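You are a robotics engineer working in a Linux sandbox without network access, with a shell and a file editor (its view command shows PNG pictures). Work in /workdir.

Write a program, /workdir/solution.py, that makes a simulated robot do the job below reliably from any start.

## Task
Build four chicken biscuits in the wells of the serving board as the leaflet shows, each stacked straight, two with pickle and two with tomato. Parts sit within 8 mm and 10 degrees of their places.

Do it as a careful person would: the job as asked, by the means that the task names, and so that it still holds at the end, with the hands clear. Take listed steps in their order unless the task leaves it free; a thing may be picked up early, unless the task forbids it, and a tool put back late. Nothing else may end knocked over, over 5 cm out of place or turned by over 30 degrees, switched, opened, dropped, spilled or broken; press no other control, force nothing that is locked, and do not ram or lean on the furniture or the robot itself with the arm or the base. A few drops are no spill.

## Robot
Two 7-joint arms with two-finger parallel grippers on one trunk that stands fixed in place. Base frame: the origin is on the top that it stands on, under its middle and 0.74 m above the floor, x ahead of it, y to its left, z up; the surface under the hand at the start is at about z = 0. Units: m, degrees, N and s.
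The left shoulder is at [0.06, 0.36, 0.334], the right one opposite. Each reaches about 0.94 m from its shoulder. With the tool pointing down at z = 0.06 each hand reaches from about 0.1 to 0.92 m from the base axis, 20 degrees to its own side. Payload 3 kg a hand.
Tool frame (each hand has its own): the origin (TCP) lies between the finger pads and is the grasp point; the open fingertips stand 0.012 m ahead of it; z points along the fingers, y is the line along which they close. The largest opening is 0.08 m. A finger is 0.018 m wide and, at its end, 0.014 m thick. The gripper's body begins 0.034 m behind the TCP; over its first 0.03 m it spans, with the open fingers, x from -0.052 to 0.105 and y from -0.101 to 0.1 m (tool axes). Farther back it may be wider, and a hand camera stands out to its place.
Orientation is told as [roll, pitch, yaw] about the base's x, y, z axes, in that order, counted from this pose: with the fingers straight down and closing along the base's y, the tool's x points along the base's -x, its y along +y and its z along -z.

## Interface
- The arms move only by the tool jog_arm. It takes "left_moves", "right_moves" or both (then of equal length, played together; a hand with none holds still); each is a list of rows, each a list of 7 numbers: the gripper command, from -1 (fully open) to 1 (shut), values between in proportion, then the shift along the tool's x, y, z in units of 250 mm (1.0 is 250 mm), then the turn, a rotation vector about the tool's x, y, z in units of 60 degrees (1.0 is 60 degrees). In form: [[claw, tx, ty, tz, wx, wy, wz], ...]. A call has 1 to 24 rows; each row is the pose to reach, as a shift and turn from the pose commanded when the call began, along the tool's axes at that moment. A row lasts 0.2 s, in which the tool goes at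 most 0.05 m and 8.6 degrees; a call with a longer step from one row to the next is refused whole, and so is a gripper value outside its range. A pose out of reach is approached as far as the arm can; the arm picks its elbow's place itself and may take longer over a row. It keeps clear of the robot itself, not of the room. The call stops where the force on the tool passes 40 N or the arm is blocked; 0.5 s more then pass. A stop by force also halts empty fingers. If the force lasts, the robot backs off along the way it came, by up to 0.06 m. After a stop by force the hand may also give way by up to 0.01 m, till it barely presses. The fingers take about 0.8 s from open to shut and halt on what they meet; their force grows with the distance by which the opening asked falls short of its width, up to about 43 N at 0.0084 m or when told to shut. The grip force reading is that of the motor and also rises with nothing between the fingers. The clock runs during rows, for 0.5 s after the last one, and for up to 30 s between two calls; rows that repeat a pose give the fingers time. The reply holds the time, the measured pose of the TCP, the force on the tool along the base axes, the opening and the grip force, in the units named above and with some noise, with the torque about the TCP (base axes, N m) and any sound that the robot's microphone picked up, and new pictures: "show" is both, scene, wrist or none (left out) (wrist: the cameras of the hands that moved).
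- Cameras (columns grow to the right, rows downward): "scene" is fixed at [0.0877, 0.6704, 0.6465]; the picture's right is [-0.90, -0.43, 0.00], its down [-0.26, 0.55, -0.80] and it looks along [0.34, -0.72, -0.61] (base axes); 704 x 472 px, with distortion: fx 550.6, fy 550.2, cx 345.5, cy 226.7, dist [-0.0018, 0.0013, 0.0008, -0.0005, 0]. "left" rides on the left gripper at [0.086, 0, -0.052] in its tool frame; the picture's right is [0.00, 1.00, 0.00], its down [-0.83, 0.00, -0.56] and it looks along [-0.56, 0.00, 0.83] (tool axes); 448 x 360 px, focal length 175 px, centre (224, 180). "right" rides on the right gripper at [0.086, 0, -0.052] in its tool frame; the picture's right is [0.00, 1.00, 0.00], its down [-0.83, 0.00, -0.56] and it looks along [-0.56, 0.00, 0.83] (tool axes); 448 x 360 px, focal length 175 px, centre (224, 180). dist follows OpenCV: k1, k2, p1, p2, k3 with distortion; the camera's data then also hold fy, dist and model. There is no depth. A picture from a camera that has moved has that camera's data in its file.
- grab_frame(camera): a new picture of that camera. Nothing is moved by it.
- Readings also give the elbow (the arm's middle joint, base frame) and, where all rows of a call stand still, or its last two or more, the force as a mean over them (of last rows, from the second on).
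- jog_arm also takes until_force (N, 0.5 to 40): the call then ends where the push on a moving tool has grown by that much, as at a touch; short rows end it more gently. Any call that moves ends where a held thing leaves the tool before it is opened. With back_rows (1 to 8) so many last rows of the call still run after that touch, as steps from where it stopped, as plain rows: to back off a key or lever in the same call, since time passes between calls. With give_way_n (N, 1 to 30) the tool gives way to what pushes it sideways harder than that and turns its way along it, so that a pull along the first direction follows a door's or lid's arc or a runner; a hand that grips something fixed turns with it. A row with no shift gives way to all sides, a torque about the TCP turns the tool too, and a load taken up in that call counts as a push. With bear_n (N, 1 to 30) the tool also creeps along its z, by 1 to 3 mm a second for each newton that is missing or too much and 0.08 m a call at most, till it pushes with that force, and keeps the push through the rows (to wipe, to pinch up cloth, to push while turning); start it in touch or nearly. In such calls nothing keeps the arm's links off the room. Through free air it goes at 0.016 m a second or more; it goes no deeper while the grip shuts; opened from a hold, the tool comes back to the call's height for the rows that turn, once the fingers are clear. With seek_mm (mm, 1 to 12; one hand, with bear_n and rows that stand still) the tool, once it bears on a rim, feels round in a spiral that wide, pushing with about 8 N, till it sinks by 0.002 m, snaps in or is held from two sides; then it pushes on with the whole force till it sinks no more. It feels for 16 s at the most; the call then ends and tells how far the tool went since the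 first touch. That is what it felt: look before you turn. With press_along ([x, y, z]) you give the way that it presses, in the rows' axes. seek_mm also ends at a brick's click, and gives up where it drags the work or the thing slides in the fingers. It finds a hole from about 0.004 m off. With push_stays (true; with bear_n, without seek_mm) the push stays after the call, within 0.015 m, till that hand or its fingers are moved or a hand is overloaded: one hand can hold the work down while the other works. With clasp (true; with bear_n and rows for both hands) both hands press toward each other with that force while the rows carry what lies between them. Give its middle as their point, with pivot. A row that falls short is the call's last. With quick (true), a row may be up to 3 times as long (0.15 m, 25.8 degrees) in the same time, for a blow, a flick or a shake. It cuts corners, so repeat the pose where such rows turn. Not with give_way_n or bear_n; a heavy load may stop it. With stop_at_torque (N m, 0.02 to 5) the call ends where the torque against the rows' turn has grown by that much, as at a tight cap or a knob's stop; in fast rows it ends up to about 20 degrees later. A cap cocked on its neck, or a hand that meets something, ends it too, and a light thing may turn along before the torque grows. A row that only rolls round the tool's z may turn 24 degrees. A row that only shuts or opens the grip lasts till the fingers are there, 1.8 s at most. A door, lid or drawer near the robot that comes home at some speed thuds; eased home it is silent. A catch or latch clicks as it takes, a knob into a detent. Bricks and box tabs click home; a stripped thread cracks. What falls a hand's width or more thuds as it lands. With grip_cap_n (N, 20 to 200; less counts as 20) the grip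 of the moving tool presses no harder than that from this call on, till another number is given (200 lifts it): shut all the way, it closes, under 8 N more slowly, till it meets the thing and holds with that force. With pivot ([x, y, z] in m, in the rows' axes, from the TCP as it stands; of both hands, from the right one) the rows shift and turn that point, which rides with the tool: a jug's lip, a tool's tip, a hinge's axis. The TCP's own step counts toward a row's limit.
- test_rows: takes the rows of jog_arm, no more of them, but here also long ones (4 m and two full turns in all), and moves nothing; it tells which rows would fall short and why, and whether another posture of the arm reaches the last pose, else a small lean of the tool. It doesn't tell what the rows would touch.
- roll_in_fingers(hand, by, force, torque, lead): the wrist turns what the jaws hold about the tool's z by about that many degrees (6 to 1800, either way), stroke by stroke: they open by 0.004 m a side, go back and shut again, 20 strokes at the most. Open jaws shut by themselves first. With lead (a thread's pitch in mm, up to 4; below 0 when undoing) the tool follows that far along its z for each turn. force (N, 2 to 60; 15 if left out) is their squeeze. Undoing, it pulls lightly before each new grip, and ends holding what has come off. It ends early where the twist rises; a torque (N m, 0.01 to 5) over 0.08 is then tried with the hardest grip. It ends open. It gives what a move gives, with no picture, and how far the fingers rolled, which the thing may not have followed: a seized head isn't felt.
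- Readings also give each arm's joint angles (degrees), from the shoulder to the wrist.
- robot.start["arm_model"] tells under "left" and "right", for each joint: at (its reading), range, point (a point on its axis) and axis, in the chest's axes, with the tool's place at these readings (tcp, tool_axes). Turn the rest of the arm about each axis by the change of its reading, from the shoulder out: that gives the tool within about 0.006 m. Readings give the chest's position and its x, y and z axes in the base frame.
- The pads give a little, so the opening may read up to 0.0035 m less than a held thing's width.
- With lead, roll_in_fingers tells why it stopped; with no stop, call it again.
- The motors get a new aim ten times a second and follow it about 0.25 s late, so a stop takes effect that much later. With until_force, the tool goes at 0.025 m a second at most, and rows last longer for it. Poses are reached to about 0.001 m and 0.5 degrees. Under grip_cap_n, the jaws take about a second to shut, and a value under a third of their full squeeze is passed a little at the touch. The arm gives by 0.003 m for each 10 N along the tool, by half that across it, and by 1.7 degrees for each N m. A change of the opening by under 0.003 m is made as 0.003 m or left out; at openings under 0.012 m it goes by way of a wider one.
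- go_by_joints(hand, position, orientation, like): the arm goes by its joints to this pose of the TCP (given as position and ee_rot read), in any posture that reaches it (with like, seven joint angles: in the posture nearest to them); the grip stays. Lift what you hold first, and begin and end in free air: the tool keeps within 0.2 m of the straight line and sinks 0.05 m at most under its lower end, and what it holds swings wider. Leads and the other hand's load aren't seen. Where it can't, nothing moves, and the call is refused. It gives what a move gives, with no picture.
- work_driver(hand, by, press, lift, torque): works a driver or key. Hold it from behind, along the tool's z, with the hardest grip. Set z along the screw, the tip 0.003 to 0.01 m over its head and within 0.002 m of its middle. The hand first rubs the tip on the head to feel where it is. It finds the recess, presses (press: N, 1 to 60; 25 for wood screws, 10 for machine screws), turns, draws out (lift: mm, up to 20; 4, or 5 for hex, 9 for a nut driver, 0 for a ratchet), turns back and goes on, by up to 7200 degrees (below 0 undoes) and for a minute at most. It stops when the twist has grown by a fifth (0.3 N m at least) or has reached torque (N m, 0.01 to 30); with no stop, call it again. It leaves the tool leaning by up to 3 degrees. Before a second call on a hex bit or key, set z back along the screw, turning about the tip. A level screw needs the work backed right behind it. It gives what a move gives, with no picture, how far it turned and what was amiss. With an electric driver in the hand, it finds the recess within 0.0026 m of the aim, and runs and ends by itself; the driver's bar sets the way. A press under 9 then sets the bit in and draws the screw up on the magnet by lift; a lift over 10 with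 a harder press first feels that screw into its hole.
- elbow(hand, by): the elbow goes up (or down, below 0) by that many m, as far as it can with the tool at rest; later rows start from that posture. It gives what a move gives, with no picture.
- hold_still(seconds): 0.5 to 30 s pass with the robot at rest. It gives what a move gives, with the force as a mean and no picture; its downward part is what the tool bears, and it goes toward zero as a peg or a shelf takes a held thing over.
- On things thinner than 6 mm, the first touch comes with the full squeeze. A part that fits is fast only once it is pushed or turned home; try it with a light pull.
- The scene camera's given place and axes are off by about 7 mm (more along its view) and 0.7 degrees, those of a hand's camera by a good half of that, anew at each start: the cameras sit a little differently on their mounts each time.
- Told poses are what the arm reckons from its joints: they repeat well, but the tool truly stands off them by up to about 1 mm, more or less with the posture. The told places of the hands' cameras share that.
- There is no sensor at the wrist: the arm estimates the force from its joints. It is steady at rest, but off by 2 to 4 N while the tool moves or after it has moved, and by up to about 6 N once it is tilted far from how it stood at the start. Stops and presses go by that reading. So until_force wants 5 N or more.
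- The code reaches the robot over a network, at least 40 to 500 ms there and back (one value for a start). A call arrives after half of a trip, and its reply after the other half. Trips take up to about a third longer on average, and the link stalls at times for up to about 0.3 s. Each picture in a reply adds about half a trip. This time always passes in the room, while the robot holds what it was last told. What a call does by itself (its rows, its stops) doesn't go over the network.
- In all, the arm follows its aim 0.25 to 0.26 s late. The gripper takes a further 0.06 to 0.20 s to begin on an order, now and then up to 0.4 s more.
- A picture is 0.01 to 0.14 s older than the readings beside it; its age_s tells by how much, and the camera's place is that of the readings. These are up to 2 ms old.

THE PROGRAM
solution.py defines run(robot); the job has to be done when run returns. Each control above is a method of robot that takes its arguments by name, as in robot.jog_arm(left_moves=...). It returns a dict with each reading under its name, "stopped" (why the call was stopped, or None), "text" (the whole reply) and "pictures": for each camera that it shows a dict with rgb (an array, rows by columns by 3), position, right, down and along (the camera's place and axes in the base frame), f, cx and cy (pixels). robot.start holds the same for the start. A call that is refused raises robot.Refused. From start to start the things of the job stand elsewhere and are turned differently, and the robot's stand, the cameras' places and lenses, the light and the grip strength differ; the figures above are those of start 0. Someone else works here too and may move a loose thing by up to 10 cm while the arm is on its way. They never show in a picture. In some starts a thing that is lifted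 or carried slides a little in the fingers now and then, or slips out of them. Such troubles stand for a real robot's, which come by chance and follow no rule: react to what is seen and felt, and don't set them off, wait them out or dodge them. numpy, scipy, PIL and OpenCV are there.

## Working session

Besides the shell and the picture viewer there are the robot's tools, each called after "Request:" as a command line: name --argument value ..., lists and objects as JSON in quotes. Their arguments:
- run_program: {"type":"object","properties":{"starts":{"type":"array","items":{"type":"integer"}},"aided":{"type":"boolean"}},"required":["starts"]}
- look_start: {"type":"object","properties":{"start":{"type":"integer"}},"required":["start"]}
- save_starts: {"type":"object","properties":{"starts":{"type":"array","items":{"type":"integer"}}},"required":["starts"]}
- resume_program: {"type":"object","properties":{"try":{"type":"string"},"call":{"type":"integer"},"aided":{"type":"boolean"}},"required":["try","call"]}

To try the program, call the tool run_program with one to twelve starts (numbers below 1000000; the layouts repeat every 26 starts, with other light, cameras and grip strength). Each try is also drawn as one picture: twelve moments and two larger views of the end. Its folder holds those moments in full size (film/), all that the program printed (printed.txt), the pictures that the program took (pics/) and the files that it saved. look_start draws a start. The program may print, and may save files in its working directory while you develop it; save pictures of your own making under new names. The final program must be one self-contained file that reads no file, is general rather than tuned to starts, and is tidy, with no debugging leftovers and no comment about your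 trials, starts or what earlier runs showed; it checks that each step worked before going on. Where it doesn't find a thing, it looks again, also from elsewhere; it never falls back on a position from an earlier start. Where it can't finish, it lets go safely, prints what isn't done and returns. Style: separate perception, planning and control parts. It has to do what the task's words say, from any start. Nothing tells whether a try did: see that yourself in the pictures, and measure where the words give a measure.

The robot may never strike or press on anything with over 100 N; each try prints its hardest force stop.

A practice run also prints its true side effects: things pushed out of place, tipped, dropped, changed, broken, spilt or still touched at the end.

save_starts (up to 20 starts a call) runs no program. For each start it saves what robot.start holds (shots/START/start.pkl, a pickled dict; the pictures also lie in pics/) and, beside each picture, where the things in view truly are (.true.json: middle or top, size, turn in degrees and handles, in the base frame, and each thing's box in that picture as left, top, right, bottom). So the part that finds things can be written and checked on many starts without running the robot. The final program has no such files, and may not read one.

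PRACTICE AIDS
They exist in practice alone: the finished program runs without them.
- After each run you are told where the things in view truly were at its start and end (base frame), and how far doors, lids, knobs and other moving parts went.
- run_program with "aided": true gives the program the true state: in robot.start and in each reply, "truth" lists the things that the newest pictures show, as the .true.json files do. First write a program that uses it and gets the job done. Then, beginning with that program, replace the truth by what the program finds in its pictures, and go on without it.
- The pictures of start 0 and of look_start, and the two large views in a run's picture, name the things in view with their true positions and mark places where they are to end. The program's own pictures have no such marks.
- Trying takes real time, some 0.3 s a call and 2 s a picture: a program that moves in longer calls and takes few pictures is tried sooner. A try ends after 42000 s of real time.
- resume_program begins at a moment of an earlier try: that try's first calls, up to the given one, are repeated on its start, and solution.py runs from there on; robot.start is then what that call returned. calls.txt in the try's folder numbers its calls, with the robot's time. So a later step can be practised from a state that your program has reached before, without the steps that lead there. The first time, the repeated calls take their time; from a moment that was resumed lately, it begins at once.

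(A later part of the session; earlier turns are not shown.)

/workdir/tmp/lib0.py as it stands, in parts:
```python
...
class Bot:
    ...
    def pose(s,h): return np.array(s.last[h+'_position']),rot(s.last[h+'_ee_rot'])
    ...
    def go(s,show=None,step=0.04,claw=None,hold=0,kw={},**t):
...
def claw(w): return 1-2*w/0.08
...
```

Request:
run_program --starts '[0,3,6,8]' --aided true

```text
start 0: the program ran to its end; ended at 269 s after 177 calls; force stops 0; side effects: slider tomato2 broken; picture: runs/008_start0/film.png
truly, at the start (base frame, m): serving board middle [0.322, -0.05, 0.009], turned -82.0 degrees; biscuit base middle [0.202, 0.161, 0.012], turned -95.0 degrees; fried chicken round middle [0.232, -0.25, 0.013], turned -58.0 degrees; pickle slice middle [0.234, -0.35, 0.008], turned -27.0 degrees; biscuit crown middle [0.211, 0.261, 0.015], turned -2.0 degrees; biscuit base middle [0.272, 0.155, 0.012], turned -28.0 degrees; fried chicken round middle [0.302, -0.248, 0.013], turned 9.0 degrees; tomato slice middle [0.304, -0.348, 0.008], turned 40.0 degrees; biscuit crown middle [0.281, 0.254, 0.015], turned 65.0 degrees; biscuit base middle [0.341, 0.148, 0.012], turned 39.0 degrees; fried chicken round middle [0.372, -0.246, 0.013], turned 76.0 degrees; tomato slice middle [0.374, -0.346, 0.008], turned 107.0 degrees; biscuit crown middle [0.35, 0.248, 0.015], turned 132.0 degrees; biscuit base middle [0.411, 0.142, 0.012], turned 106.0 degrees; fried chicken round middle [0.442, -0.245, 0.013], turned 143.0 degrees; pickle slice middle [0.444, -0.345, 0.008], turned 174.0 degrees
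truly, at the end (base frame, m): serving board middle [0.322, -0.05, 0.009], turned -82.0 degrees; biscuit base middle [0.202, 0.161, 0.012], turned -95.0 degrees; fried chicken round middle [0.232, -0.25, 0.013], turned -58.0 degrees; pickle slice middle [0.234, -0.35, 0.008], turned -27.0 degrees; biscuit crown middle [0.211, 0.261, 0.015], turned -2.0 degrees; biscuit base middle [0.272, 0.155, 0.012], turned -28.0 degrees; fried chicken round middle [0.302, -0.248, 0.013], turned 9.0 degrees; tomato slice middle [0.304, -0.348, 0.008], turned 40.0 degrees; biscuit crown middle [0.281, 0.254, 0.015], turned 65.0 degrees; biscuit base middle [0.341, 0.148, 0.012], turned 39.0 degrees; fried chicken round middle [0.372, -0.246, 0.013], turned 76.0 degrees; tomato slice middle [0.374, -0.347, 0.008], turned 101.0 degrees; biscuit crown middle [0.35, 0.248, 0.015], turned 132.0 degrees; biscuit base middle [0.411, 0.142, 0.012], turned 106.0 degrees; fried chicken round middle [0.442, -0.245, 0.013], turned 143.0 degrees; pickle slice middle [0.443, -0.345, 0.008], turned 171.0 degrees
3734, -0.3459, 0.0599] [0.1, 0.2, -0.1] F [-0.8, 0.9, 1.3] w 0.0601 0.2 t 4.6 None
right [ 0.374  -0.346   0.0268] [0, 0, 0] -> [0.374, -0.3464, 0.027] [0.0, 0.2, -0.1] F [-0.2, 0.8, 2.6] w 0.0601 0.1 t 5.7 None
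right [ 0.374  -0.346   0.0168] [0, 0, 0] -> [0.3737, -0.3463, 0.0168] [0.0, 0.2, -0.1] F [0.5, 0.4, 2.0] w 0.0601 0.0 t 7.1 None
direct  k=1.0 | 0.1/0.8/1.1  | 0.4/0.4/1.1  | 0.1/0.0/1.8  | 0.1/0.0/1.2  | 0.1/0.1/1.2  | 0.1/0.1/1.2 
moving  k=1.0 | 0.1/0.0/1.7  | 0.1/0.2/1.9  | 0.1/0.1/1.9  | 0.1/0.2/1.7  | 0.1/0.0/1.7  | 0.1/0.0/1.8 
two     k=1.0 | 0.1/0.1/1.5  | 0.1/0.0/1.8  | 0.1/0.1/1.3  | 0.1/0.0/1.3  | 0.1/0.0/1.3  | 0.1/0.1/1.7 
moving  k=2.0 | -0.1/0.0/1.7  | -0.1/0.1/1.8  | -0.1/0.0/1.8  | -0.1/0.0/1.8  | -0.1/0.0/1.8  | -0.1/0.1/1.8 
two     k=2.0 | -0.1/0.0/1.3  | -0.1/0.1/1.3  | -0.1/0.0/1.3  | -0.1/0.1/1.4  | -0.1/0.1/1.4  | -0.1/0.0/1.4 
direct  k=2.0 | -0.1/0.1/1.2  | -0.1/0.1/1.2  | -0.1/0.0/1.4  | -0.1/0.1/1.3  | -0.1/0.0/1.1  | -0.1/0.1/1.1 
moving  k=3.0 | 0.0/0.0/1.7  | 0.0/0.0/1.8  | 0.0/0.0/1.8  | 0.0/0.0/1.8  | 0.0/0.2/1.7  | 0.0/0.1/1.7 
right [ 0.374 -0.346  0.06 ] [0, 0, 0] -> [0.3744, -0.3462, 0.0606] [0.0, -0.1, 0.0] F [0.1, 0.9, -0.4] w 0.058 0.1 t 120.1 None
pickle [0.444, -0.345]
right [ 0.444 -0.345  0.06 ] [0, 0, 0] -> [0.4446, -0.3452, 0.0606] [0.0, 0.2, 0.0] F [-1.0, 0.1, 0.9] w 0.0539 0.0 t 121.3 None
right [ 0.444  -0.345   0.0268] [0, 0, 0] -> [0.4446, -0.345, 0.0274] [0.0, 0.0, 0.0] F [0.6, 0.3, 1.7] w 0.0539 0.0 t 122.4 None
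right [ 0.444  -0.345   0.0168] [0, 0, 0] -> [0.4447, -0.345, 0.0174] [0.0, 0.0, 0.0] F [-1.0, 0.7, 1.2] w 0.0539 0.1 t 123.8 None
direct  k=1.5 | 1.0/0.0/2.0  | 0.1/0.7/1.2  | -1.8/1.1/1.1  | 0.1/0.4/1.1  | 0.4/0.5/1.3  | -2.1/0.8/1.5 
moving  k=1.5 | 0.1/0.4/1.8  | 0.4/0.0/2.3  | 0.4/0.3/6.4  | 0.4/0.1/6.4  | 0.4/0.0/1.8  | 0.4/0.0/1.7 
two     k=1.5 | 0.4/0.1/1.7  | 0.4/0.1/1.3  | 0.4/0.0/1.3  | 0.4/0.0/6.1  | 0.4/0.1/1.6  | 0.4/0.1/1.4 
moving  k=2.5 | -1.7/0.8/1.8  | 1.1/0.1/2.3  | 0.2/1.3/2.0  | -1.7/1.5/1.7  | 1.1/0.0/2.2  | -0.1/1.2/2.2 
two     k=2.5 | -0.1/0.4/1.3  | 0.2/1.0/1.3  | 0.2/0.6/1.5  | 0.2/0.7/6.6  | 0.5/0.8/6.2  | -2.0/1.8/1.4 
direct  k=2.5 | -0.1/0.3/1.4  | -0.1/0.5/1.3  | 0.2/0.4/1.1  | 0.2/0.6/1.1  | 0.5/0.5/5.7  | -0.4/0.8/1.6 
moving  k=3.5 | -0.1/0.5/1.3S | -0.1/0.5/1.4S | 0.2/0.3/1.5S | 0.2/0.6/1.9  | -0.1/0.8/2.2  | -0.1/0.7/1.7 
right [ 0.444 -0.345  0.06 ] [0, 0, 0] -> [0.444, -0.345, 0.0603] [0.0, 0.0, 0.1] F [-0.3, 1.2, -1.7] w 0.0524 0.0 t 268.8 None

start 3: the program ran to its end; ended at 209 s after 177 calls; force stops 1, the hardest at 46 N; side effects: none; picture: runs/008_start3/film.png
truly, at the start (base frame, m): serving board middle [0.361, -0.048, 0.009], turned -96.0 degrees; biscuit base middle [0.191, 0.214, 0.012], turned -108.0 degrees; fried chicken round middle [0.251, -0.243, 0.013], turned -58.0 degrees; pickle slice middle [0.253, -0.343, 0.008], turned -27.0 degrees; biscuit crown middle [0.222, 0.309, 0.015], turned -15.0 degrees; biscuit base middle [0.258, 0.192, 0.012], turned -41.0 degrees; fried chicken round middle [0.321, -0.241, 0.013], turned 9.0 degrees; tomato slice middle [0.323, -0.341, 0.008], turned 40.0 degrees; biscuit crown middle [0.289, 0.287, 0.015], turned 52.0 degrees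; biscuit base middle [0.324, 0.17, 0.012], turned 26.0 degrees; fried chicken round middle [0.391, -0.239, 0.013], turned 76.0 degrees; tomato slice middle [0.393, -0.339, 0.008], turned 107.0 degrees; biscuit crown middle [0.355, 0.265, 0.015], turned 119.0 degrees; biscuit base middle [0.391, 0.149, 0.012], turned 93.0 degrees; fried chicken round middle [0.461, -0.237, 0.013], turned 143.0 degrees; pickle slice middle [0.463, -0.337, 0.008], turned 174.0 degrees
truly, at the end (base frame, m): serving board middle [0.361, -0.048, 0.009], turned -96.0 degrees; biscuit base middle [0.191, 0.214, 0.012], turned -108.0 degrees; fried chicken round middle [0.255, -0.246, 0.013], turned -58.0 degrees; pickle slice middle [0.257, -0.346, 0.008], turned -27.0 degrees; biscuit crown middle [0.222, 0.309, 0.015], turned -15.0 degrees; biscuit base middle [0.258, 0.192, 0.012], turned -41.0 degrees; fried chicken round middle [0.325, -0.244, 0.013], turned 9.0 degrees; tomato slice middle [0.327, -0.344, 0.008], turned 40.0 degrees; biscuit crown middle [0.289, 0.287, 0.015], turned 52.0 degrees; biscuit base middle [0.324, 0.17, 0.012], turned 26.0 degrees; fried chicken round middle [0.395, -0.243, 0.013], turned 76.0 degrees; tomato slice middle [0.396, -0.34, 0.008], turned 99.0 degrees; biscuit crown middle [0.355, 0.265, 0.015], turned 119.0 degrees; biscuit base middle [0.391, 0.149, 0.012], turned 93.0 degrees; fried chicken round middle [0.465, -0.241, 0.013], turned 143.0 degrees; pickle slice middle [0.481, -0.329, 0.007], turned 175.0 degrees
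.5, 0.9] w 0.0599 0.2 t 4.9 None
right [ 0.393  -0.339   0.0168] [0, 0, 0] -> [0.3931, -0.3393, 0.0169] [0.0, -0.1, 0.0] F [-0.4, -0.1, -0.5] w 0.0599 0.1 t 6.1 None
direct  k=1.0 | 0.3/0.6/0.9  | -1.4/1.8/1.2  | 0.0/0.8/1.0  | 0.3/0.3/1.0  | -1.4/1.9/1.1  | 0.0/0.5/0.9 
moving  k=1.0 | -1.4/1.9/1.6  | 0.0/1.0/1.6  | 0.3/0.6/1.6  | -1.4/1.7/1.5  | 0.0/0.8/1.5  | 0.3/0.2/1.6 
two     k=1.0 | -1.1/2.2/1.2  | 0.3/0.9/1.1  | -1.1/2.2/1.2  | 0.3/0.8/1.1  | -1.1/1.9/1.1  | 0.3/0.4/1.2 
moving  k=2.0 | -0.4/2.1/1.2S | -0.4/1.9/1.4S | 0.2/1.4/1.5  | -0.4/0.0/2.0  | -0.1/0.2/1.6  | -0.1/0.3/1.6 
two     k=2.0 | -0.1/0.1/1.1  | -0.1/0.1/1.1  | -0.1/0.1/1.1  | -0.1/0.1/1.2  | -0.1/0.1/1.2  | -0.1/0.0/1.2 
direct  k=2.0 | -0.1/0.2/0.9  | -0.1/0.1/0.9  | -0.1/0.1/0.9  | -0.1/0.1/1.0  | -0.1/0.1/1.0  | -0.1/0.0/1.0 
moving  k=3.0 | 0.1/0.8/1.7  | -1.5/2.0/1.7  | -0.2/0.3/1.5  | 0.1/0.8/1.6  | -1.5/2.3/1.9  | -0.2/0.2/1.6 
right [ 0.393 -0.339  0.06 ] [0, 0, 0] -> [0.3929, -0.3397, 0.0599] [0.0, -0.1, 0.0] F [-0.9, -0.6, -2.1] w 0.0578 0.0 t 102.7 None
pickle [0.463, -0.337]
right [ 0.463 -0.337  0.06 ] [0, 0, 0] -> [0.4632, -0.337, 0.0606] [0.0, 0.1, 0.0] F [-2.0, 0.8, -1.2] w 0.054 0.0 t 103.7 None
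right [ 0.463  -0.337   0.0268] [0, 0, 0] -> [0.4631, -0.3369, 0.0266] [0.0, -0.1, 0.0] F [0.4, -0.3, -0.4] w 0.054 0.1 t 104.6 None
right [ 0.463  -0.337   0.0168] [0, 0, 0] -> [0.4633, -0.3366, 0.0228] [0.6, -0.1, 0.1] F [-0.3, -2.1, 0.1] w 0.054 0.3 t 105.9 stopped in row 3 (right hand): the force on the tool passed its limit at 46 N (the readings are from after the stop); the commanded pose is now the measured one
direct  k=1.5 | 0.5/0.0/0.9  | 0.5/0.1/0.9  | 0.5/0.0/1.0  | 0.3/0.2/1.0  | 0.3/0.1/1.1  | 0.3/0.0/0.9 
moving  k=1.5 | 0.3/0.1/1.6  | 0.0/0.1/1.6  | 0.0/0.0/1.7  | 0.0/0.0/1.5  | 0.0/0.2/1.5  | 0.0/0.1/1.6 
two     k=1.5 | 0.0/0.1/1.1  | 0.0/0.0/1.1  | 0.0/0.0/1.3  | 0.0/0.0/1.2  | 0.3/0.3/1.1  | 0.3/0.1/1.2 
moving  k=2.5 | 0.2/0.1/1.6  | 0.2/0.1/1.6  | 0.2/0.0/1.7  | 0.5/0.0/1.6  | 0.5/0.0/2.3  | 0.2/0.1/1.6 
two     k=2.5 | 0.2/0.1/1.8  | 0.5/0.2/1.2  | 0.5/0.0/1.3  | -0.3/0.1/1.2  | -0.6/0.1/1.3  | -0.6/0.0/1.2 
direct  k=2.5 | -0.3/0.1/1.0  | -0.3/0.0/0.9  | -0.3/0.0/1.0  | -0.3/0.1/1.2  | -0.3/0.1/1.1  | -0.3/0.2/1.0 
moving  k=3.5 | -0.4/0.1/1.8  | -0.4/0.0/1.6  | -0.4/0.1/2.0  | 0.4/0.1/1.5  | 0.4/0.1/1.5  | 0.4/0.0/1.6 
right [ 0.463 -0.337  0.06 ] [0, 0, 0] -> [0.4625, -0.3366, 0.0585] [-0.2, 0.2, -0.3] F [-0.8, -0.7, -0.4] w 0.0521 0.0 t 208.5 None

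start 6: the program ran to its end; ended at 227 s after 177 calls; force stops 0; side effects: slider tomato2 broken; picture: runs/008_start6/film.png
truly, at the start (base frame, m): serving board middle [0.359, 0.001, 0.009], turned -88.0 degrees; biscuit base middle [0.2, 0.24, 0.012], turned -91.0 degrees; biscuit crown middle [0.202, 0.34, 0.015], turned 2.0 degrees; biscuit base middle [0.27, 0.239, 0.012], turned -24.0 degrees; fried chicken round middle [0.3, -0.185, 0.013], turned 10.0 degrees; tomato slice middle [0.304, -0.285, 0.008], turned 41.0 degrees; biscuit crown middle [0.272, 0.339, 0.015], turned 69.0 degrees; biscuit base middle [0.34, 0.237, 0.012], turned 43.0 degrees; fried chicken round middle [0.37, -0.183, 0.013], turned 77.0 degrees; tomato slice middle [0.374, -0.283, 0.008], turned 108.0 degrees; biscuit crown middle [0.342, 0.337, 0.015], turned 136.0 degrees; biscuit base middle [0.41, 0.236, 0.012], turned 110.0 degrees; fried chicken round middle [0.44, -0.181, 0.013], turned 144.0 degrees; pickle slice middle [0.444, -0.281, 0.008], turned 175.0 degrees; biscuit crown middle [0.411, 0.336, 0.015], turned -157.0 degrees; corn cob middle [0.417, -0.414, 0.038], turned 110.0 degrees
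truly, at the end (base frame, m): serving board middle [0.359, 0.001, 0.009], turned -88.0 degrees; biscuit base middle [0.2, 0.24, 0.012], turned -91.0 degrees; fried chicken round middle [0.23, -0.188, 0.013], turned -57.0 degrees; pickle slice middle [0.234, -0.288, 0.008], turned -26.0 degrees; biscuit crown middle [0.202, 0.34, 0.015], turned 2.0 degrees; biscuit base middle [0.27, 0.239, 0.012], turned -24.0 degrees; fried chicken round middle [0.3, -0.185, 0.013], turned 10.0 degrees; tomato slice middle [0.306, -0.255, 0.008], turned 41.0 degrees; biscuit crown middle [0.272, 0.339, 0.015], turned 69.0 degrees; biscuit base middle [0.34, 0.237, 0.012], turned 43.0 degrees; fried chicken round middle [0.37, -0.183, 0.013], turned 77.0 degrees; tomato slice middle [0.374, -0.283, 0.008], turned 109.0 degrees; biscuit crown middle [0.342, 0.337, 0.015], turned 136.0 degrees; biscuit base middle [0.41, 0.236, 0.012], turned 110.0 degrees; fried chicken round middle [0.44, -0.181, 0.013], turned 144.0 degrees; pickle slice middle [0.443, -0.281, 0.008], turned 171.0 degrees
 0.1] w 0.06 0.0 t 4.1 None
right [ 0.374  -0.283   0.0268] [0, 0, 0] -> [0.3746, -0.2838, 0.0272] [0.0, 0.2, -0.1] F [0.3, -0.6, -0.1] w 0.06 0.1 t 5.1 None
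right [ 0.374  -0.283   0.0168] [0, 0, 0] -> [0.3739, -0.2832, 0.0167] [-0.1, 0.2, -0.1] F [0.5, -1.2, -0.4] w 0.06 0.0 t 6.4 None
direct  k=1.0 | 0.3/1.2/1.0  | -0.4/0.1/1.8  | -0.4/0.1/1.0  | -0.4/0.1/1.0  | -0.4/0.1/1.1  | -0.4/0.0/1.0 
moving  k=1.0 | -0.4/0.1/1.6  | -0.4/0.0/1.7  | -0.4/0.2/1.6  | -0.4/0.1/1.6  | -0.4/0.1/1.7  | -0.4/0.0/1.7 
two     k=1.0 | -0.4/0.0/1.2  | -0.4/0.0/1.2  | -0.4/0.1/1.3  | -0.4/0.0/1.2  | -0.4/0.0/1.2  | -0.4/0.0/1.3 
moving  k=2.0 | -0.4/0.4/1.6  | -0.4/0.3/1.6  | -0.4/0.2/1.7  | -0.3/0.1/1.6  | -0.3/0.0/1.6  | -0.3/0.0/1.7 
two     k=2.0 | -0.3/0.1/1.2  | -0.3/0.1/1.2  | -0.3/0.0/1.3  | -0.3/0.1/1.2  | -0.3/0.0/1.2  | -0.3/0.1/1.3 
direct  k=2.0 | -0.3/0.0/1.0  | -0.3/0.1/1.0  | -0.3/0.0/1.1  | -0.3/0.1/1.0  | -0.3/0.0/1.2  | -0.3/0.1/1.1 
moving  k=3.0 | -0.1/0.3/1.6  | 0.0/0.9/1.6  | 0.1/0.2/6.3  | 0.1/0.4/6.3  | -0.5/0.0/1.8  | -0.5/0.0/1.6 
right [ 0.374 -0.283  0.06 ] [0, 0, 0] -> [0.3734, -0.2836, 0.0602] [0.1, -0.2, -0.1] F [-0.7, 0.5, -1.0] w 0.0574 0.1 t 118.8 None
pickle [0.444, -0.281]
right [ 0.444 -0.281  0.06 ] [0, 0, 0] -> [0.444, -0.2816, 0.0605] [0.1, -0.1, -0.1] F [-0.2, -0.8, -0.6] w 0.0536 0.0 t 119.8 None
right [ 0.444  -0.281   0.0268] [0, 0, 0] -> [0.444, -0.2813, 0.0267] [0.1, -0.2, -0.1] F [1.0, -1.1, -0.6] w 0.0536 0.2 t 120.8 None
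right [ 0.444  -0.281   0.0168] [0, 0, 0] -> [0.4439, -0.2815, 0.0171] [0.1, -0.2, -0.1] F [0.4, -1.3, 0.6] w 0.0536 0.2 t 122.1 None
direct  k=1.5 | -1.6/1.7/1.0  | -1.5/1.7/1.0  | -1.4/1.9/1.0  | -1.6/1.4/1.2  | -1.5/1.7/1.0  | -1.6/2.1/1.1 
moving  k=1.5 | 1.2/0.0/2.1  | -1.6/1.4/1.8  | -1.6/1.2/1.7  | -1.6/1.4/1.8  | -1.6/0.9/1.6  | -1.6/0.6/1.9 
two     k=1.5 | -1.5/1.6/1.2  | -1.6/1.9/1.4  | -1.8/0.8/1.5  | -1.6/1.4/1.2  | -1.8/1.5/1.4  | -1.6/0.7/1.5 
moving  k=2.5 | -1.0/1.2/1.3S | 0.3/0.7/1.7S | -1.4/1.4/1.6  | -0.1/1.1/1.4S | 0.1/0.5/1.4S | -0.8/1.5/1.3S
two     k=2.5 | -1.0/0.9/1.4S | 0.3/0.5/1.2  | -1.0/1.1/1.4S | 0.3/0.7/1.2  | -1.1/1.4/1.4S | 0.3/0.2/1.4 
direct  k=2.5 | -1.3/1.7/1.3  | -0.1/1.2/1.4S | 0.1/0.8/1.2  | -0.6/1.2/1.1S | -1.0/1.4/1.2S | 0.3/0.6/1.1 
moving  k=3.5 | 0.4/0.1/1.1S | -1.5/1.3/1.6  | -0.3/0.9/1.2S | -0.1/1.4/1.6  | 0.0/1.1/1.6  | -1.6/0.9/1.9 
right [ 0.444 -0.281  0.06 ] [0, 0, 0] -> [0.4437, -0.2812, 0.0603] [0.0, 0.1, 0.2] F [0.6, -0.7, -1.5] w 0.0519 0.0 t 226.7 None

start 8: the program ran to its end; ended at 224 s after 177 calls; force stops 0; side effects: none; picture: runs/008_start8/film.png
truly, at the start (base frame, m): serving board middle [0.312, 0.069, 0.009], turned -92.0 degrees; biscuit base middle [0.211, 0.259, 0.012], turned -81.0 degrees; fried chicken round middle [0.24, -0.142, 0.013], turned -54.0 degrees; pickle slice middle [0.248, -0.242, 0.008], turned -23.0 degrees; biscuit crown middle [0.195, 0.358, 0.015], turned 12.0 degrees; biscuit base middle [0.28, 0.271, 0.012], turned -14.0 degrees; fried chicken round middle [0.31, -0.136, 0.013], turned 13.0 degrees; tomato slice middle [0.318, -0.236, 0.008], turned 44.0 degrees; biscuit crown middle [0.264, 0.37, 0.015], turned 79.0 degrees; biscuit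 base middle [0.349, 0.282, 0.012], turned 53.0 degrees; fried chicken round middle [0.379, -0.131, 0.013], turned 80.0 degrees; tomato slice middle [0.387, -0.23, 0.008], turned 111.0 degrees; biscuit crown middle [0.333, 0.381, 0.015], turned 146.0 degrees; biscuit base middle [0.418, 0.294, 0.012], turned 120.0 degrees; fried chicken round middle [0.449, -0.125, 0.013], turned 147.0 degrees; pickle slice middle [0.457, -0.225, 0.008], turned 178.0 degrees
truly, at the end (base frame, m): serving board middle [0.312, 0.069, 0.009], turned -92.0 degrees; biscuit base middle [0.211, 0.259, 0.012], turned -81.0 degrees; fried chicken round middle [0.239, -0.141, 0.013], turned -54.0 degrees; pickle slice middle [0.248, -0.241, 0.008], turned -23.0 degrees; biscuit crown middle [0.195, 0.358, 0.015], turned 12.0 degrees; biscuit base middle [0.28, 0.271, 0.012], turned -14.0 degrees; fried chicken round middle [0.309, -0.135, 0.013], turned 13.0 degrees; tomato slice middle [0.318, -0.235, 0.008], turned 44.0 degrees; biscuit crown middle [0.264, 0.37, 0.015], turned 79.0 degrees; biscuit base middle [0.349, 0.282, 0.012], turned 53.0 degrees; fried chicken round middle [0.379, -0.129, 0.013], turned 80.0 degrees; tomato slice middle [0.387, -0.23, 0.008], turned 116.0 degrees; biscuit crown middle [0.333, 0.381, 0.015], turned 146.0 degrees; biscuit base middle [0.418, 0.294, 0.012], turned 120.0 degrees; fried chicken round middle [0.449, -0.124, 0.013], turned 147.0 degrees; pickle slice middle [0.457, -0.224, 0.008], turned 171.0 degrees
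0.2303, 0.06] [0.0, 0.1, 0.0] F [0.0, -0.1, 0.3] w 0.0601 0.1 t 3.6 None
right [ 0.387  -0.23    0.0268] [0, 0, 0] -> [0.3866, -0.2304, 0.0268] [0.0, 0.1, 0.0] F [-0.1, -1.6, 1.0] w 0.0601 0.0 t 4.7 None
right [ 0.387  -0.23    0.0168] [0, 0, 0] -> [0.3867, -0.2303, 0.0171] [0.0, 0.0, 0.0] F [-0.1, -1.0, 0.6] w 0.0601 0.1 t 6.0 None
direct  k=1.0 | 0.3/0.3/1.0  | -1.2/2.4/1.2  | 0.1/1.2/1.1  | 0.3/0.2/1.1  | -1.4/1.7/1.2  | 0.1/1.0/1.0 
moving  k=1.0 | 0.2/0.3/1.7  | -1.4/1.9/1.6  | -0.1/0.9/1.7  | 0.1/0.7/1.7  | -1.4/2.0/1.9  | -0.1/0.6/1.7 
two     k=1.0 | 0.2/1.1/1.2  | -1.1/2.9/1.2  | 0.1/1.0/1.2  | 0.2/0.5/1.3  | -1.2/2.3/1.3  | 0.1/1.1/1.2 
moving  k=2.0 | 0.1/0.0/2.1  | 0.1/0.1/1.7  | 0.1/0.1/1.7  | 0.1/0.2/1.7  | 0.1/0.1/1.7  | 0.1/0.1/1.6 
two     k=2.0 | 0.1/0.1/1.2  | 0.1/0.1/1.3  | 0.1/0.0/1.4  | 0.1/0.0/1.2  | 0.1/0.0/1.3  | 0.1/0.1/1.2 
direct  k=2.0 | 0.1/0.1/1.2  | 0.1/0.0/1.0  | 0.1/0.1/1.0  | 0.1/0.1/1.0  | 0.1/0.0/1.2  | 0.1/0.1/1.0 
moving  k=3.0 | 0.2/0.1/1.6  | 0.4/0.3/1.6  | 0.4/0.1/1.7  | 0.4/0.0/1.6  | 0.4/0.0/1.6  | 0.4/0.1/1.6 
right [ 0.387 -0.23   0.06 ] [0, 0, 0] -> [0.3869, -0.2301, 0.0598] [0.0, -0.1, 0.0] F [0.8, -1.4, -1.1] w 0.0584 0.0 t 110.8 None
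pickle [0.457, -0.225]
right [ 0.457 -0.225  0.06 ] [0, 0, 0] -> [0.4573, -0.225, 0.0592] [0.0, 0.1, 0.0] F [-1.0, 0.2, 0.5] w 0.0543 0.0 t 111.9 None
right [ 0.457  -0.225   0.0268] [0, 0, 0] -> [0.4571, -0.2245, 0.0263] [0.0, -0.1, 0.0] F [0.6, -1.0, 0.7] w 0.0543 0.0 t 112.9 None
right [ 0.457  -0.225   0.0168] [0, 0, 0] -> [0.4574, -0.2248, 0.0167] [0.0, -0.1, 0.0] F [-0.6, -0.8, -0.3] w 0.0543 0.1 t 114.1 None
direct  k=1.5 | 0.1/0.6/1.5  | -1.6/1.7/1.2  | -1.1/2.3/1.0  | 0.1/0.8/1.0  | 0.2/0.4/1.0  | -1.5/1.2/1.2 
moving  k=1.5 | 0.1/0.8/1.9  | -1.8/1.1/1.7  | 1.2/0.0/2.4  | -1.8/0.6/1.6  | -1.8/1.1/1.8  | -1.8/1.3/1.9 
two     k=1.5 | -1.2/2.1/1.3  | -1.6/2.3/1.5  | -1.2/1.6/1.3  | -1.2/1.7/1.3  | -1.2/2.3/1.2  | -3.2/14.3/1.4 
moving  k=2.5 | 0.1/0.5/1.7  | 0.5/0.4/1.8  | 0.0/0.5/1.7  | 0.5/0.8/2.2  | 0.0/0.3/1.6  | 0.3/0.8/1.8 
two     k=2.5 | 0.0/0.9/1.2  | 0.1/0.6/1.2  | -0.9/1.7/1.2  | 0.1/1.1/1.2  | -1.4/1.3/1.5  | -0.1/1.0/1.3 
direct  k=2.5 | 0.1/0.9/1.0  | 0.5/0.8/1.7  | 0.4/0.0/1.8  | -0.1/0.5/1.1  | 0.1/0.6/1.3  | 0.1/0.0/1.7 
moving  k=3.5 | -0.7/1.6/1.4S | -0.5/1.2/1.4S | -0.7/0.8/1.4S | -0.9/1.5/1.9  | -3.7/0.8/1.3S | 0.1/0.3/1.9S
right [ 0.457 -0.225  0.06 ] [0, 0, 0] -> [0.4567, -0.2246, 0.06] [0.0, 0.0, 0.2] F [0.5, -0.9, -1.1] w 0.0516 0.0 t 224.2 None
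```

```bash
cd /workdir && for d in $(ls -d runs/* | tail -4); do echo $d; grep -v "^right\|^left" $d/printed.txt | cut -c1-140; done
```

```text
runs/008_start0
tomato [0.374, -0.346]
direct  k=1.0 | 0.1/0.8/1.1  | 0.4/0.4/1.1  | 0.1/0.0/1.8  | 0.1/0.0/1.2  | 0.1/0.1/1.2  | 0.1/0.1/1.2 
moving  k=1.0 | 0.1/0.0/1.7  | 0.1/0.2/1.9  | 0.1/0.1/1.9  | 0.1/0.2/1.7  | 0.1/0.0/1.7  | 0.1/0.0/1.8 
two     k=1.0 | 0.1/0.1/1.5  | 0.1/0.0/1.8  | 0.1/0.1/1.3  | 0.1/0.0/1.3  | 0.1/0.0/1.3  | 0.1/0.1/1.7 
moving  k=2.0 | -0.1/0.0/1.7  | -0.1/0.1/1.8  | -0.1/0.0/1.8  | -0.1/0.0/1.8  | -0.1/0.0/1.8  | -0.1/0.1/1.8 
two     k=2.0 | -0.1/0.0/1.3  | -0.1/0.1/1.3  | -0.1/0.0/1.3  | -0.1/0.1/1.4  | -0.1/0.1/1.4  | -0.1/0.0/1.4 
direct  k=2.0 | -0.1/0.1/1.2  | -0.1/0.1/1.2  | -0.1/0.0/1.4  | -0.1/0.1/1.3  | -0.1/0.0/1.1  | -0.1/0.1/1.1 
moving  k=3.0 | 0.0/0.0/1.7  | 0.0/0.0/1.8  | 0.0/0.0/1.8  | 0.0/0.0/1.8  | 0.0/0.2/1.7  | 0.0/0.1/1.7 
pickle [0.444, -0.345]
direct  k=1.5 | 1.0/0.0/2.0  | 0.1/0.7/1.2  | -1.8/1.1/1.1  | 0.1/0.4/1.1  | 0.4/0.5/1.3  | -2.1/0.8/1.5 
moving  k=1.5 | 0.1/0.4/1.8  | 0.4/0.0/2.3  | 0.4/0.3/6.4  | 0.4/0.1/6.4  | 0.4/0.0/1.8  | 0.4/0.0/1.7 
two     k=1.5 | 0.4/0.1/1.7  | 0.4/0.1/1.3  | 0.4/0.0/1.3  | 0.4/0.0/6.1  | 0.4/0.1/1.6  | 0.4/0.1/1.4 
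moving  k=2.5 | -1.7/0.8/1.8  | 1.1/0.1/2.3  | 0.2/1.3/2.0  | -1.7/1.5/1.7  | 1.1/0.0/2.2  | -0.1/1.2/2.2 
two     k=2.5 | -0.1/0.4/1.3  | 0.2/1.0/1.3  | 0.2/0.6/1.5  | 0.2/0.7/6.6  | 0.5/0.8/6.2  | -2.0/1.8/1.4 
direct  k=2.5 | -0.1/0.3/1.4  | -0.1/0.5/1.3  | 0.2/0.4/1.1  | 0.2/0.6/1.1  | 0.5/0.5/5.7  | -0.4/0.8/1.6 
moving  k=3.5 | -0.1/0.5/1.3S | -0.1/0.5/1.4S | 0.2/0.3/1.5S | 0.2/0.6/1.9  | -0.1/0.8/2.2  | -0.1/0.7/1.7 
runs/008_start3
tomato [0.393, -0.339]
direct  k=1.0 | 0.3/0.6/0.9  | -1.4/1.8/1.2  | 0.0/0.8/1.0  | 0.3/0.3/1.0  | -1.4/1.9/1.1  | 0.0/0.5/0.9 
moving  k=1.0 | -1.4/1.9/1.6  | 0.0/1.0/1.6  | 0.3/0.6/1.6  | -1.4/1.7/1.5  | 0.0/0.8/1.5  | 0.3/0.2/1.6 
two     k=1.0 | -1.1/2.2/1.2  | 0.3/0.9/1.1  | -1.1/2.2/1.2  | 0.3/0.8/1.1  | -1.1/1.9/1.1  | 0.3/0.4/1.2 
moving  k=2.0 | -0.4/2.1/1.2S | -0.4/1.9/1.4S | 0.2/1.4/1.5  | -0.4/0.0/2.0  | -0.1/0.2/1.6  | -0.1/0.3/1.6 
two     k=2.0 | -0.1/0.1/1.1  | -0.1/0.1/1.1  | -0.1/0.1/1.1  | -0.1/0.1/1.2  | -0.1/0.1/1.2  | -0.1/0.0/1.2 
direct  k=2.0 | -0.1/0.2/0.9  | -0.1/0.1/0.9  | -0.1/0.1/0.9  | -0.1/0.1/1.0  | -0.1/0.1/1.0  | -0.1/0.0/1.0 
moving  k=3.0 | 0.1/0.8/1.7  | -1.5/2.0/1.7  | -0.2/0.3/1.5  | 0.1/0.8/1.6  | -1.5/2.3/1.9  | -0.2/0.2/1.6 
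pickle [0.463, -0.337]
direct  k=1.5 | 0.5/0.0/0.9  | 0.5/0.1/0.9  | 0.5/0.0/1.0  | 0.3/0.2/1.0  | 0.3/0.1/1.1  | 0.3/0.0/0.9 
moving  k=1.5 | 0.3/0.1/1.6  | 0.0/0.1/1.6  | 0.0/0.0/1.7  | 0.0/0.0/1.5  | 0.0/0.2/1.5  | 0.0/0.1/1.6 
two     k=1.5 | 0.0/0.1/1.1  | 0.0/0.0/1.1  | 0.0/0.0/1.3  | 0.0/0.0/1.2  | 0.3/0.3/1.1  | 0.3/0.1/1.2 
moving  k=2.5 | 0.2/0.1/1.6  | 0.2/0.1/1.6  | 0.2/0.0/1.7  | 0.5/0.0/1.6  | 0.5/0.0/2.3  | 0.2/0.1/1.6 
two     k=2.5 | 0.2/0.1/1.8  | 0.5/0.2/1.2  | 0.5/0.0/1.3  | -0.3/0.1/1.2  | -0.6/0.1/1.3  | -0.6/0.0/1.2 
direct  k=2.5 | -0.3/0.1/1.0  | -0.3/0.0/0.9  | -0.3/0.0/1.0  | -0.3/0.1/1.2  | -0.3/0.1/1.1  | -0.3/0.2/1.0 
moving  k=3.5 | -0.4/0.1/1.8  | -0.4/0.0/1.6  | -0.4/0.1/2.0  | 0.4/0.1/1.5  | 0.4/0.1/1.5  | 0.4/0.0/1.6 
runs/008_start6
tomato [0.374, -0.283]
direct  k=1.0 | 0.3/1.2/1.0  | -0.4/0.1/1.8  | -0.4/0.1/1.0  | -0.4/0.1/1.0  | -0.4/0.1/1.1  | -0.4/0.0/1.0 
moving  k=1.0 | -0.4/0.1/1.6  | -0.4/0.0/1.7  | -0.4/0.2/1.6  | -0.4/0.1/1.6  | -0.4/0.1/1.7  | -0.4/0.0/1.7 
two     k=1.0 | -0.4/0.0/1.2  | -0.4/0.0/1.2  | -0.4/0.1/1.3  | -0.4/0.0/1.2  | -0.4/0.0/1.2  | -0.4/0.0/1.3 
moving  k=2.0 | -0.4/0.4/1.6  | -0.4/0.3/1.6  | -0.4/0.2/1.7  | -0.3/0.1/1.6  | -0.3/0.0/1.6  | -0.3/0.0/1.7 
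two     k=2.0 | -0.3/0.1/1.2  | -0.3/0.1/1.2  | -0.3/0.0/1.3  | -0.3/0.1/1.2  | -0.3/0.0/1.2  | -0.3/0.1/1.3 
direct  k=2.0 | -0.3/0.0/1.0  | -0.3/0.1/1.0  | -0.3/0.0/1.1  | -0.3/0.1/1.0  | -0.3/0.0/1.2  | -0.3/0.1/1.1 
moving  k=3.0 | -0.1/0.3/1.6  | 0.0/0.9/1.6  | 0.1/0.2/6.3  | 0.1/0.4/6.3  | -0.5/0.0/1.8  | -0.5/0.0/1.6 
pickle [0.444, -0.281]
direct  k=1.5 | -1.6/1.7/1.0  | -1.5/1.7/1.0  | -1.4/1.9/1.0  | -1.6/1.4/1.2  | -1.5/1.7/1.0  | -1.6/2.1/1.1 
moving  k=1.5 | 1.2/0.0/2.1  | -1.6/1.4/1.8  | -1.6/1.2/1.7  | -1.6/1.4/1.8  | -1.6/0.9/1.6  | -1.6/0.6/1.9 
two     k=1.5 | -1.5/1.6/1.2  | -1.6/1.9/1.4  | -1.8/0.8/1.5  | -1.6/1.4/1.2  | -1.8/1.5/1.4  | -1.6/0.7/1.5 
moving  k=2.5 | -1.0/1.2/1.3S | 0.3/0.7/1.7S | -1.4/1.4/1.6  | -0.1/1.1/1.4S | 0.1/0.5/1.4S | -0.8/1.5/1.3S
two     k=2.5 | -1.0/0.9/1.4S | 0.3/0.5/1.2  | -1.0/1.1/1.4S | 0.3/0.7/1.2  | -1.1/1.4/1.4S | 0.3/0.2/1.4 
direct  k=2.5 | -1.3/1.7/1.3  | -0.1/1.2/1.4S | 0.1/0.8/1.2  | -0.6/1.2/1.1S | -1.0/1.4/1.2S | 0.3/0.6/1.1 
moving  k=3.5 | 0.4/0.1/1.1S | -1.5/1.3/1.6  | -0.3/0.9/1.2S | -0.1/1.4/1.6  | 0.0/1.1/1.6  | -1.6/0.9/1.9 
runs/008_start8
tomato [0.387, -0.23]
direct  k=1.0 | 0.3/0.3/1.0  | -1.2/2.4/1.2  | 0.1/1.2/1.1  | 0.3/0.2/1.1  | -1.4/1.7/1.2  | 0.1/1.0/1.0 
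moving  k=1.0 | 0.2/0.3/1.7  | -1.4/1.9/1.6  | -0.1/0.9/1.7  | 0.1/0.7/1.7  | -1.4/2.0/1.9  | -0.1/0.6/1.7 
two     k=1.0 | 0.2/1.1/1.2  | -1.1/2.9/1.2  | 0.1/1.0/1.2  | 0.2/0.5/1.3  | -1.2/2.3/1.3  | 0.1/1.1/1.2 
moving  k=2.0 | 0.1/0.0/2.1  | 0.1/0.1/1.7  | 0.1/0.1/1.7  | 0.1/0.2/1.7  | 0.1/0.1/1.7  | 0.1/0.1/1.6 
two     k=2.0 | 0.1/0.1/1.2  | 0.1/0.1/1.3  | 0.1/0.0/1.4  | 0.1/0.0/1.2  | 0.1/0.0/1.3  | 0.1/0.1/1.2 
direct  k=2.0 | 0.1/0.1/1.2  | 0.1/0.0/1.0  | 0.1/0.1/1.0  | 0.1/0.1/1.0  | 0.1/0.0/1.2  | 0.1/0.1/1.0 
moving  k=3.0 | 0.2/0.1/1.6  | 0.4/0.3/1.6  | 0.4/0.1/1.7  | 0.4/0.0/1.6  | 0.4/0.0/1.6  | 0.4/0.1/1.6 
pickle [0.457, -0.225]
direct  k=1.5 | 0.1/0.6/1.5  | -1.6/1.7/1.2  | -1.1/2.3/1.0  | 0.1/0.8/1.0  | 0.2/0.4/1.0  | -1.5/1.2/1.2 
moving  k=1.5 | 0.1/0.8/1.9  | -1.8/1.1/1.7  | 1.2/0.0/2.4  | -1.8/0.6/1.6  | -1.8/1.1/1.8  | -1.8/1.3/1.9 
two     k=1.5 | -1.2/2.1/1.3  | -1.6/2.3/1.5  | -1.2/1.6/1.3  | -1.2/1.7/1.3  | -1.2/2.3/1.2  | -3.2/14.3/1.4 
moving  k=2.5 | 0.1/0.5/1.7  | 0.5/0.4/1.8  | 0.0/0.5/1.7  | 0.5/0.8/2.2  | 0.0/0.3/1.6  | 0.3/0.8/1.8 
two     k=2.5 | 0.0/0.9/1.2  | 0.1/0.6/1.2  | -0.9/1.7/1.2  | 0.1/1.1/1.2  | -1.4/1.3/1.5  | -0.1/1.0/1.3 
direct  k=2.5 | 0.1/0.9/1.0  | 0.5/0.8/1.7  | 0.4/0.0/1.8  | -0.1/0.5/1.1  | 0.1/0.6/1.3  | 0.1/0.0/1.7 
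moving  k=3.5 | -0.7/1.6/1.4S | -0.5/1.2/1.4S | -0.7/0.8/1.4S | -0.9/1.5/1.9  | -3.7/0.8/1.3S | 0.1/0.3/1.9S
```

```bash
cd /workdir && cat > tmp/body.py <<'EOF'
PLAN={0.5846:(5,8,None),0.6099:(6,10,None),0.6417:(1.5,2,20),0.4765:(5,8,20),0.5538:(0.6,0.8,None),0.5431:(4,6.5,None)}
def run(robot):
    import builtins
    f=open('out.txt','w'); global print
    print=lambda *a: (builtins.print(*a,file=f),f.flush())
    b=Bot(robot)
    kt,kp,cap=PLAN[robot.start['left_position'][0]]
    kw={'grip_cap_n':cap} if cap else {}
    b.go(left=([0.40,0.28,0.25],[0,0,0]),right=([0.38,-0.25,0.28],[0,0,0]),show='both')
    h='right'; T=b.last['truth']
    for name,D,z,k in [('tomato',0.048,0.0168,kt),('pickle',0.042,0.0168,kp)]:
        xy=max([t['centre'][:2] for t in T if name in t['name']])
        for i in range(2):
            b.go(**{h:([*xy,0.06],[0,0,0])},claw=claw(D+0.010),show='wrist')
            xy=min([t['centre'][:2] for t in b.last['truth'] if name in t['name']],key=lambda c:np.hypot(c[0]-xy[0],c[1]-xy[1]))
        b.go(**{h:([*xy,z+0.01],[0,0,0])},step=0.02)
        b.go(**{h:([*xy,z],[0,0,0])},step=0.005,hold=1)
        out=[]
        for rep in range(24):
            t0=b.last['time_s']; w=D-k/1000
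            L=robot.jog_arm(right_moves=[[claw(w),0,0,0,0,0,0]],**kw)
            out.append('%.1f/%.1f/%.1f%s'%(1000*(L['right_grip_width']-w),L['right_gripper_force'],L['time_s']-t0,'S' if L['stopped'] else ''))
            b.last=robot.jog_arm(right_moves=[[claw(D+0.008),0,0,0,0,0,0]])
        print('#',name,'k',k,'cap',cap,' '.join(out))
        b.claw[h]=claw(D+0.010); b.cmd[h]=b.pose(h)
        b.go(**{h:([*xy,0.06],[0,0,0])})
EOF
cat tmp/lib0.py tmp/body.py > solution.py
```

```text
(no output)
```

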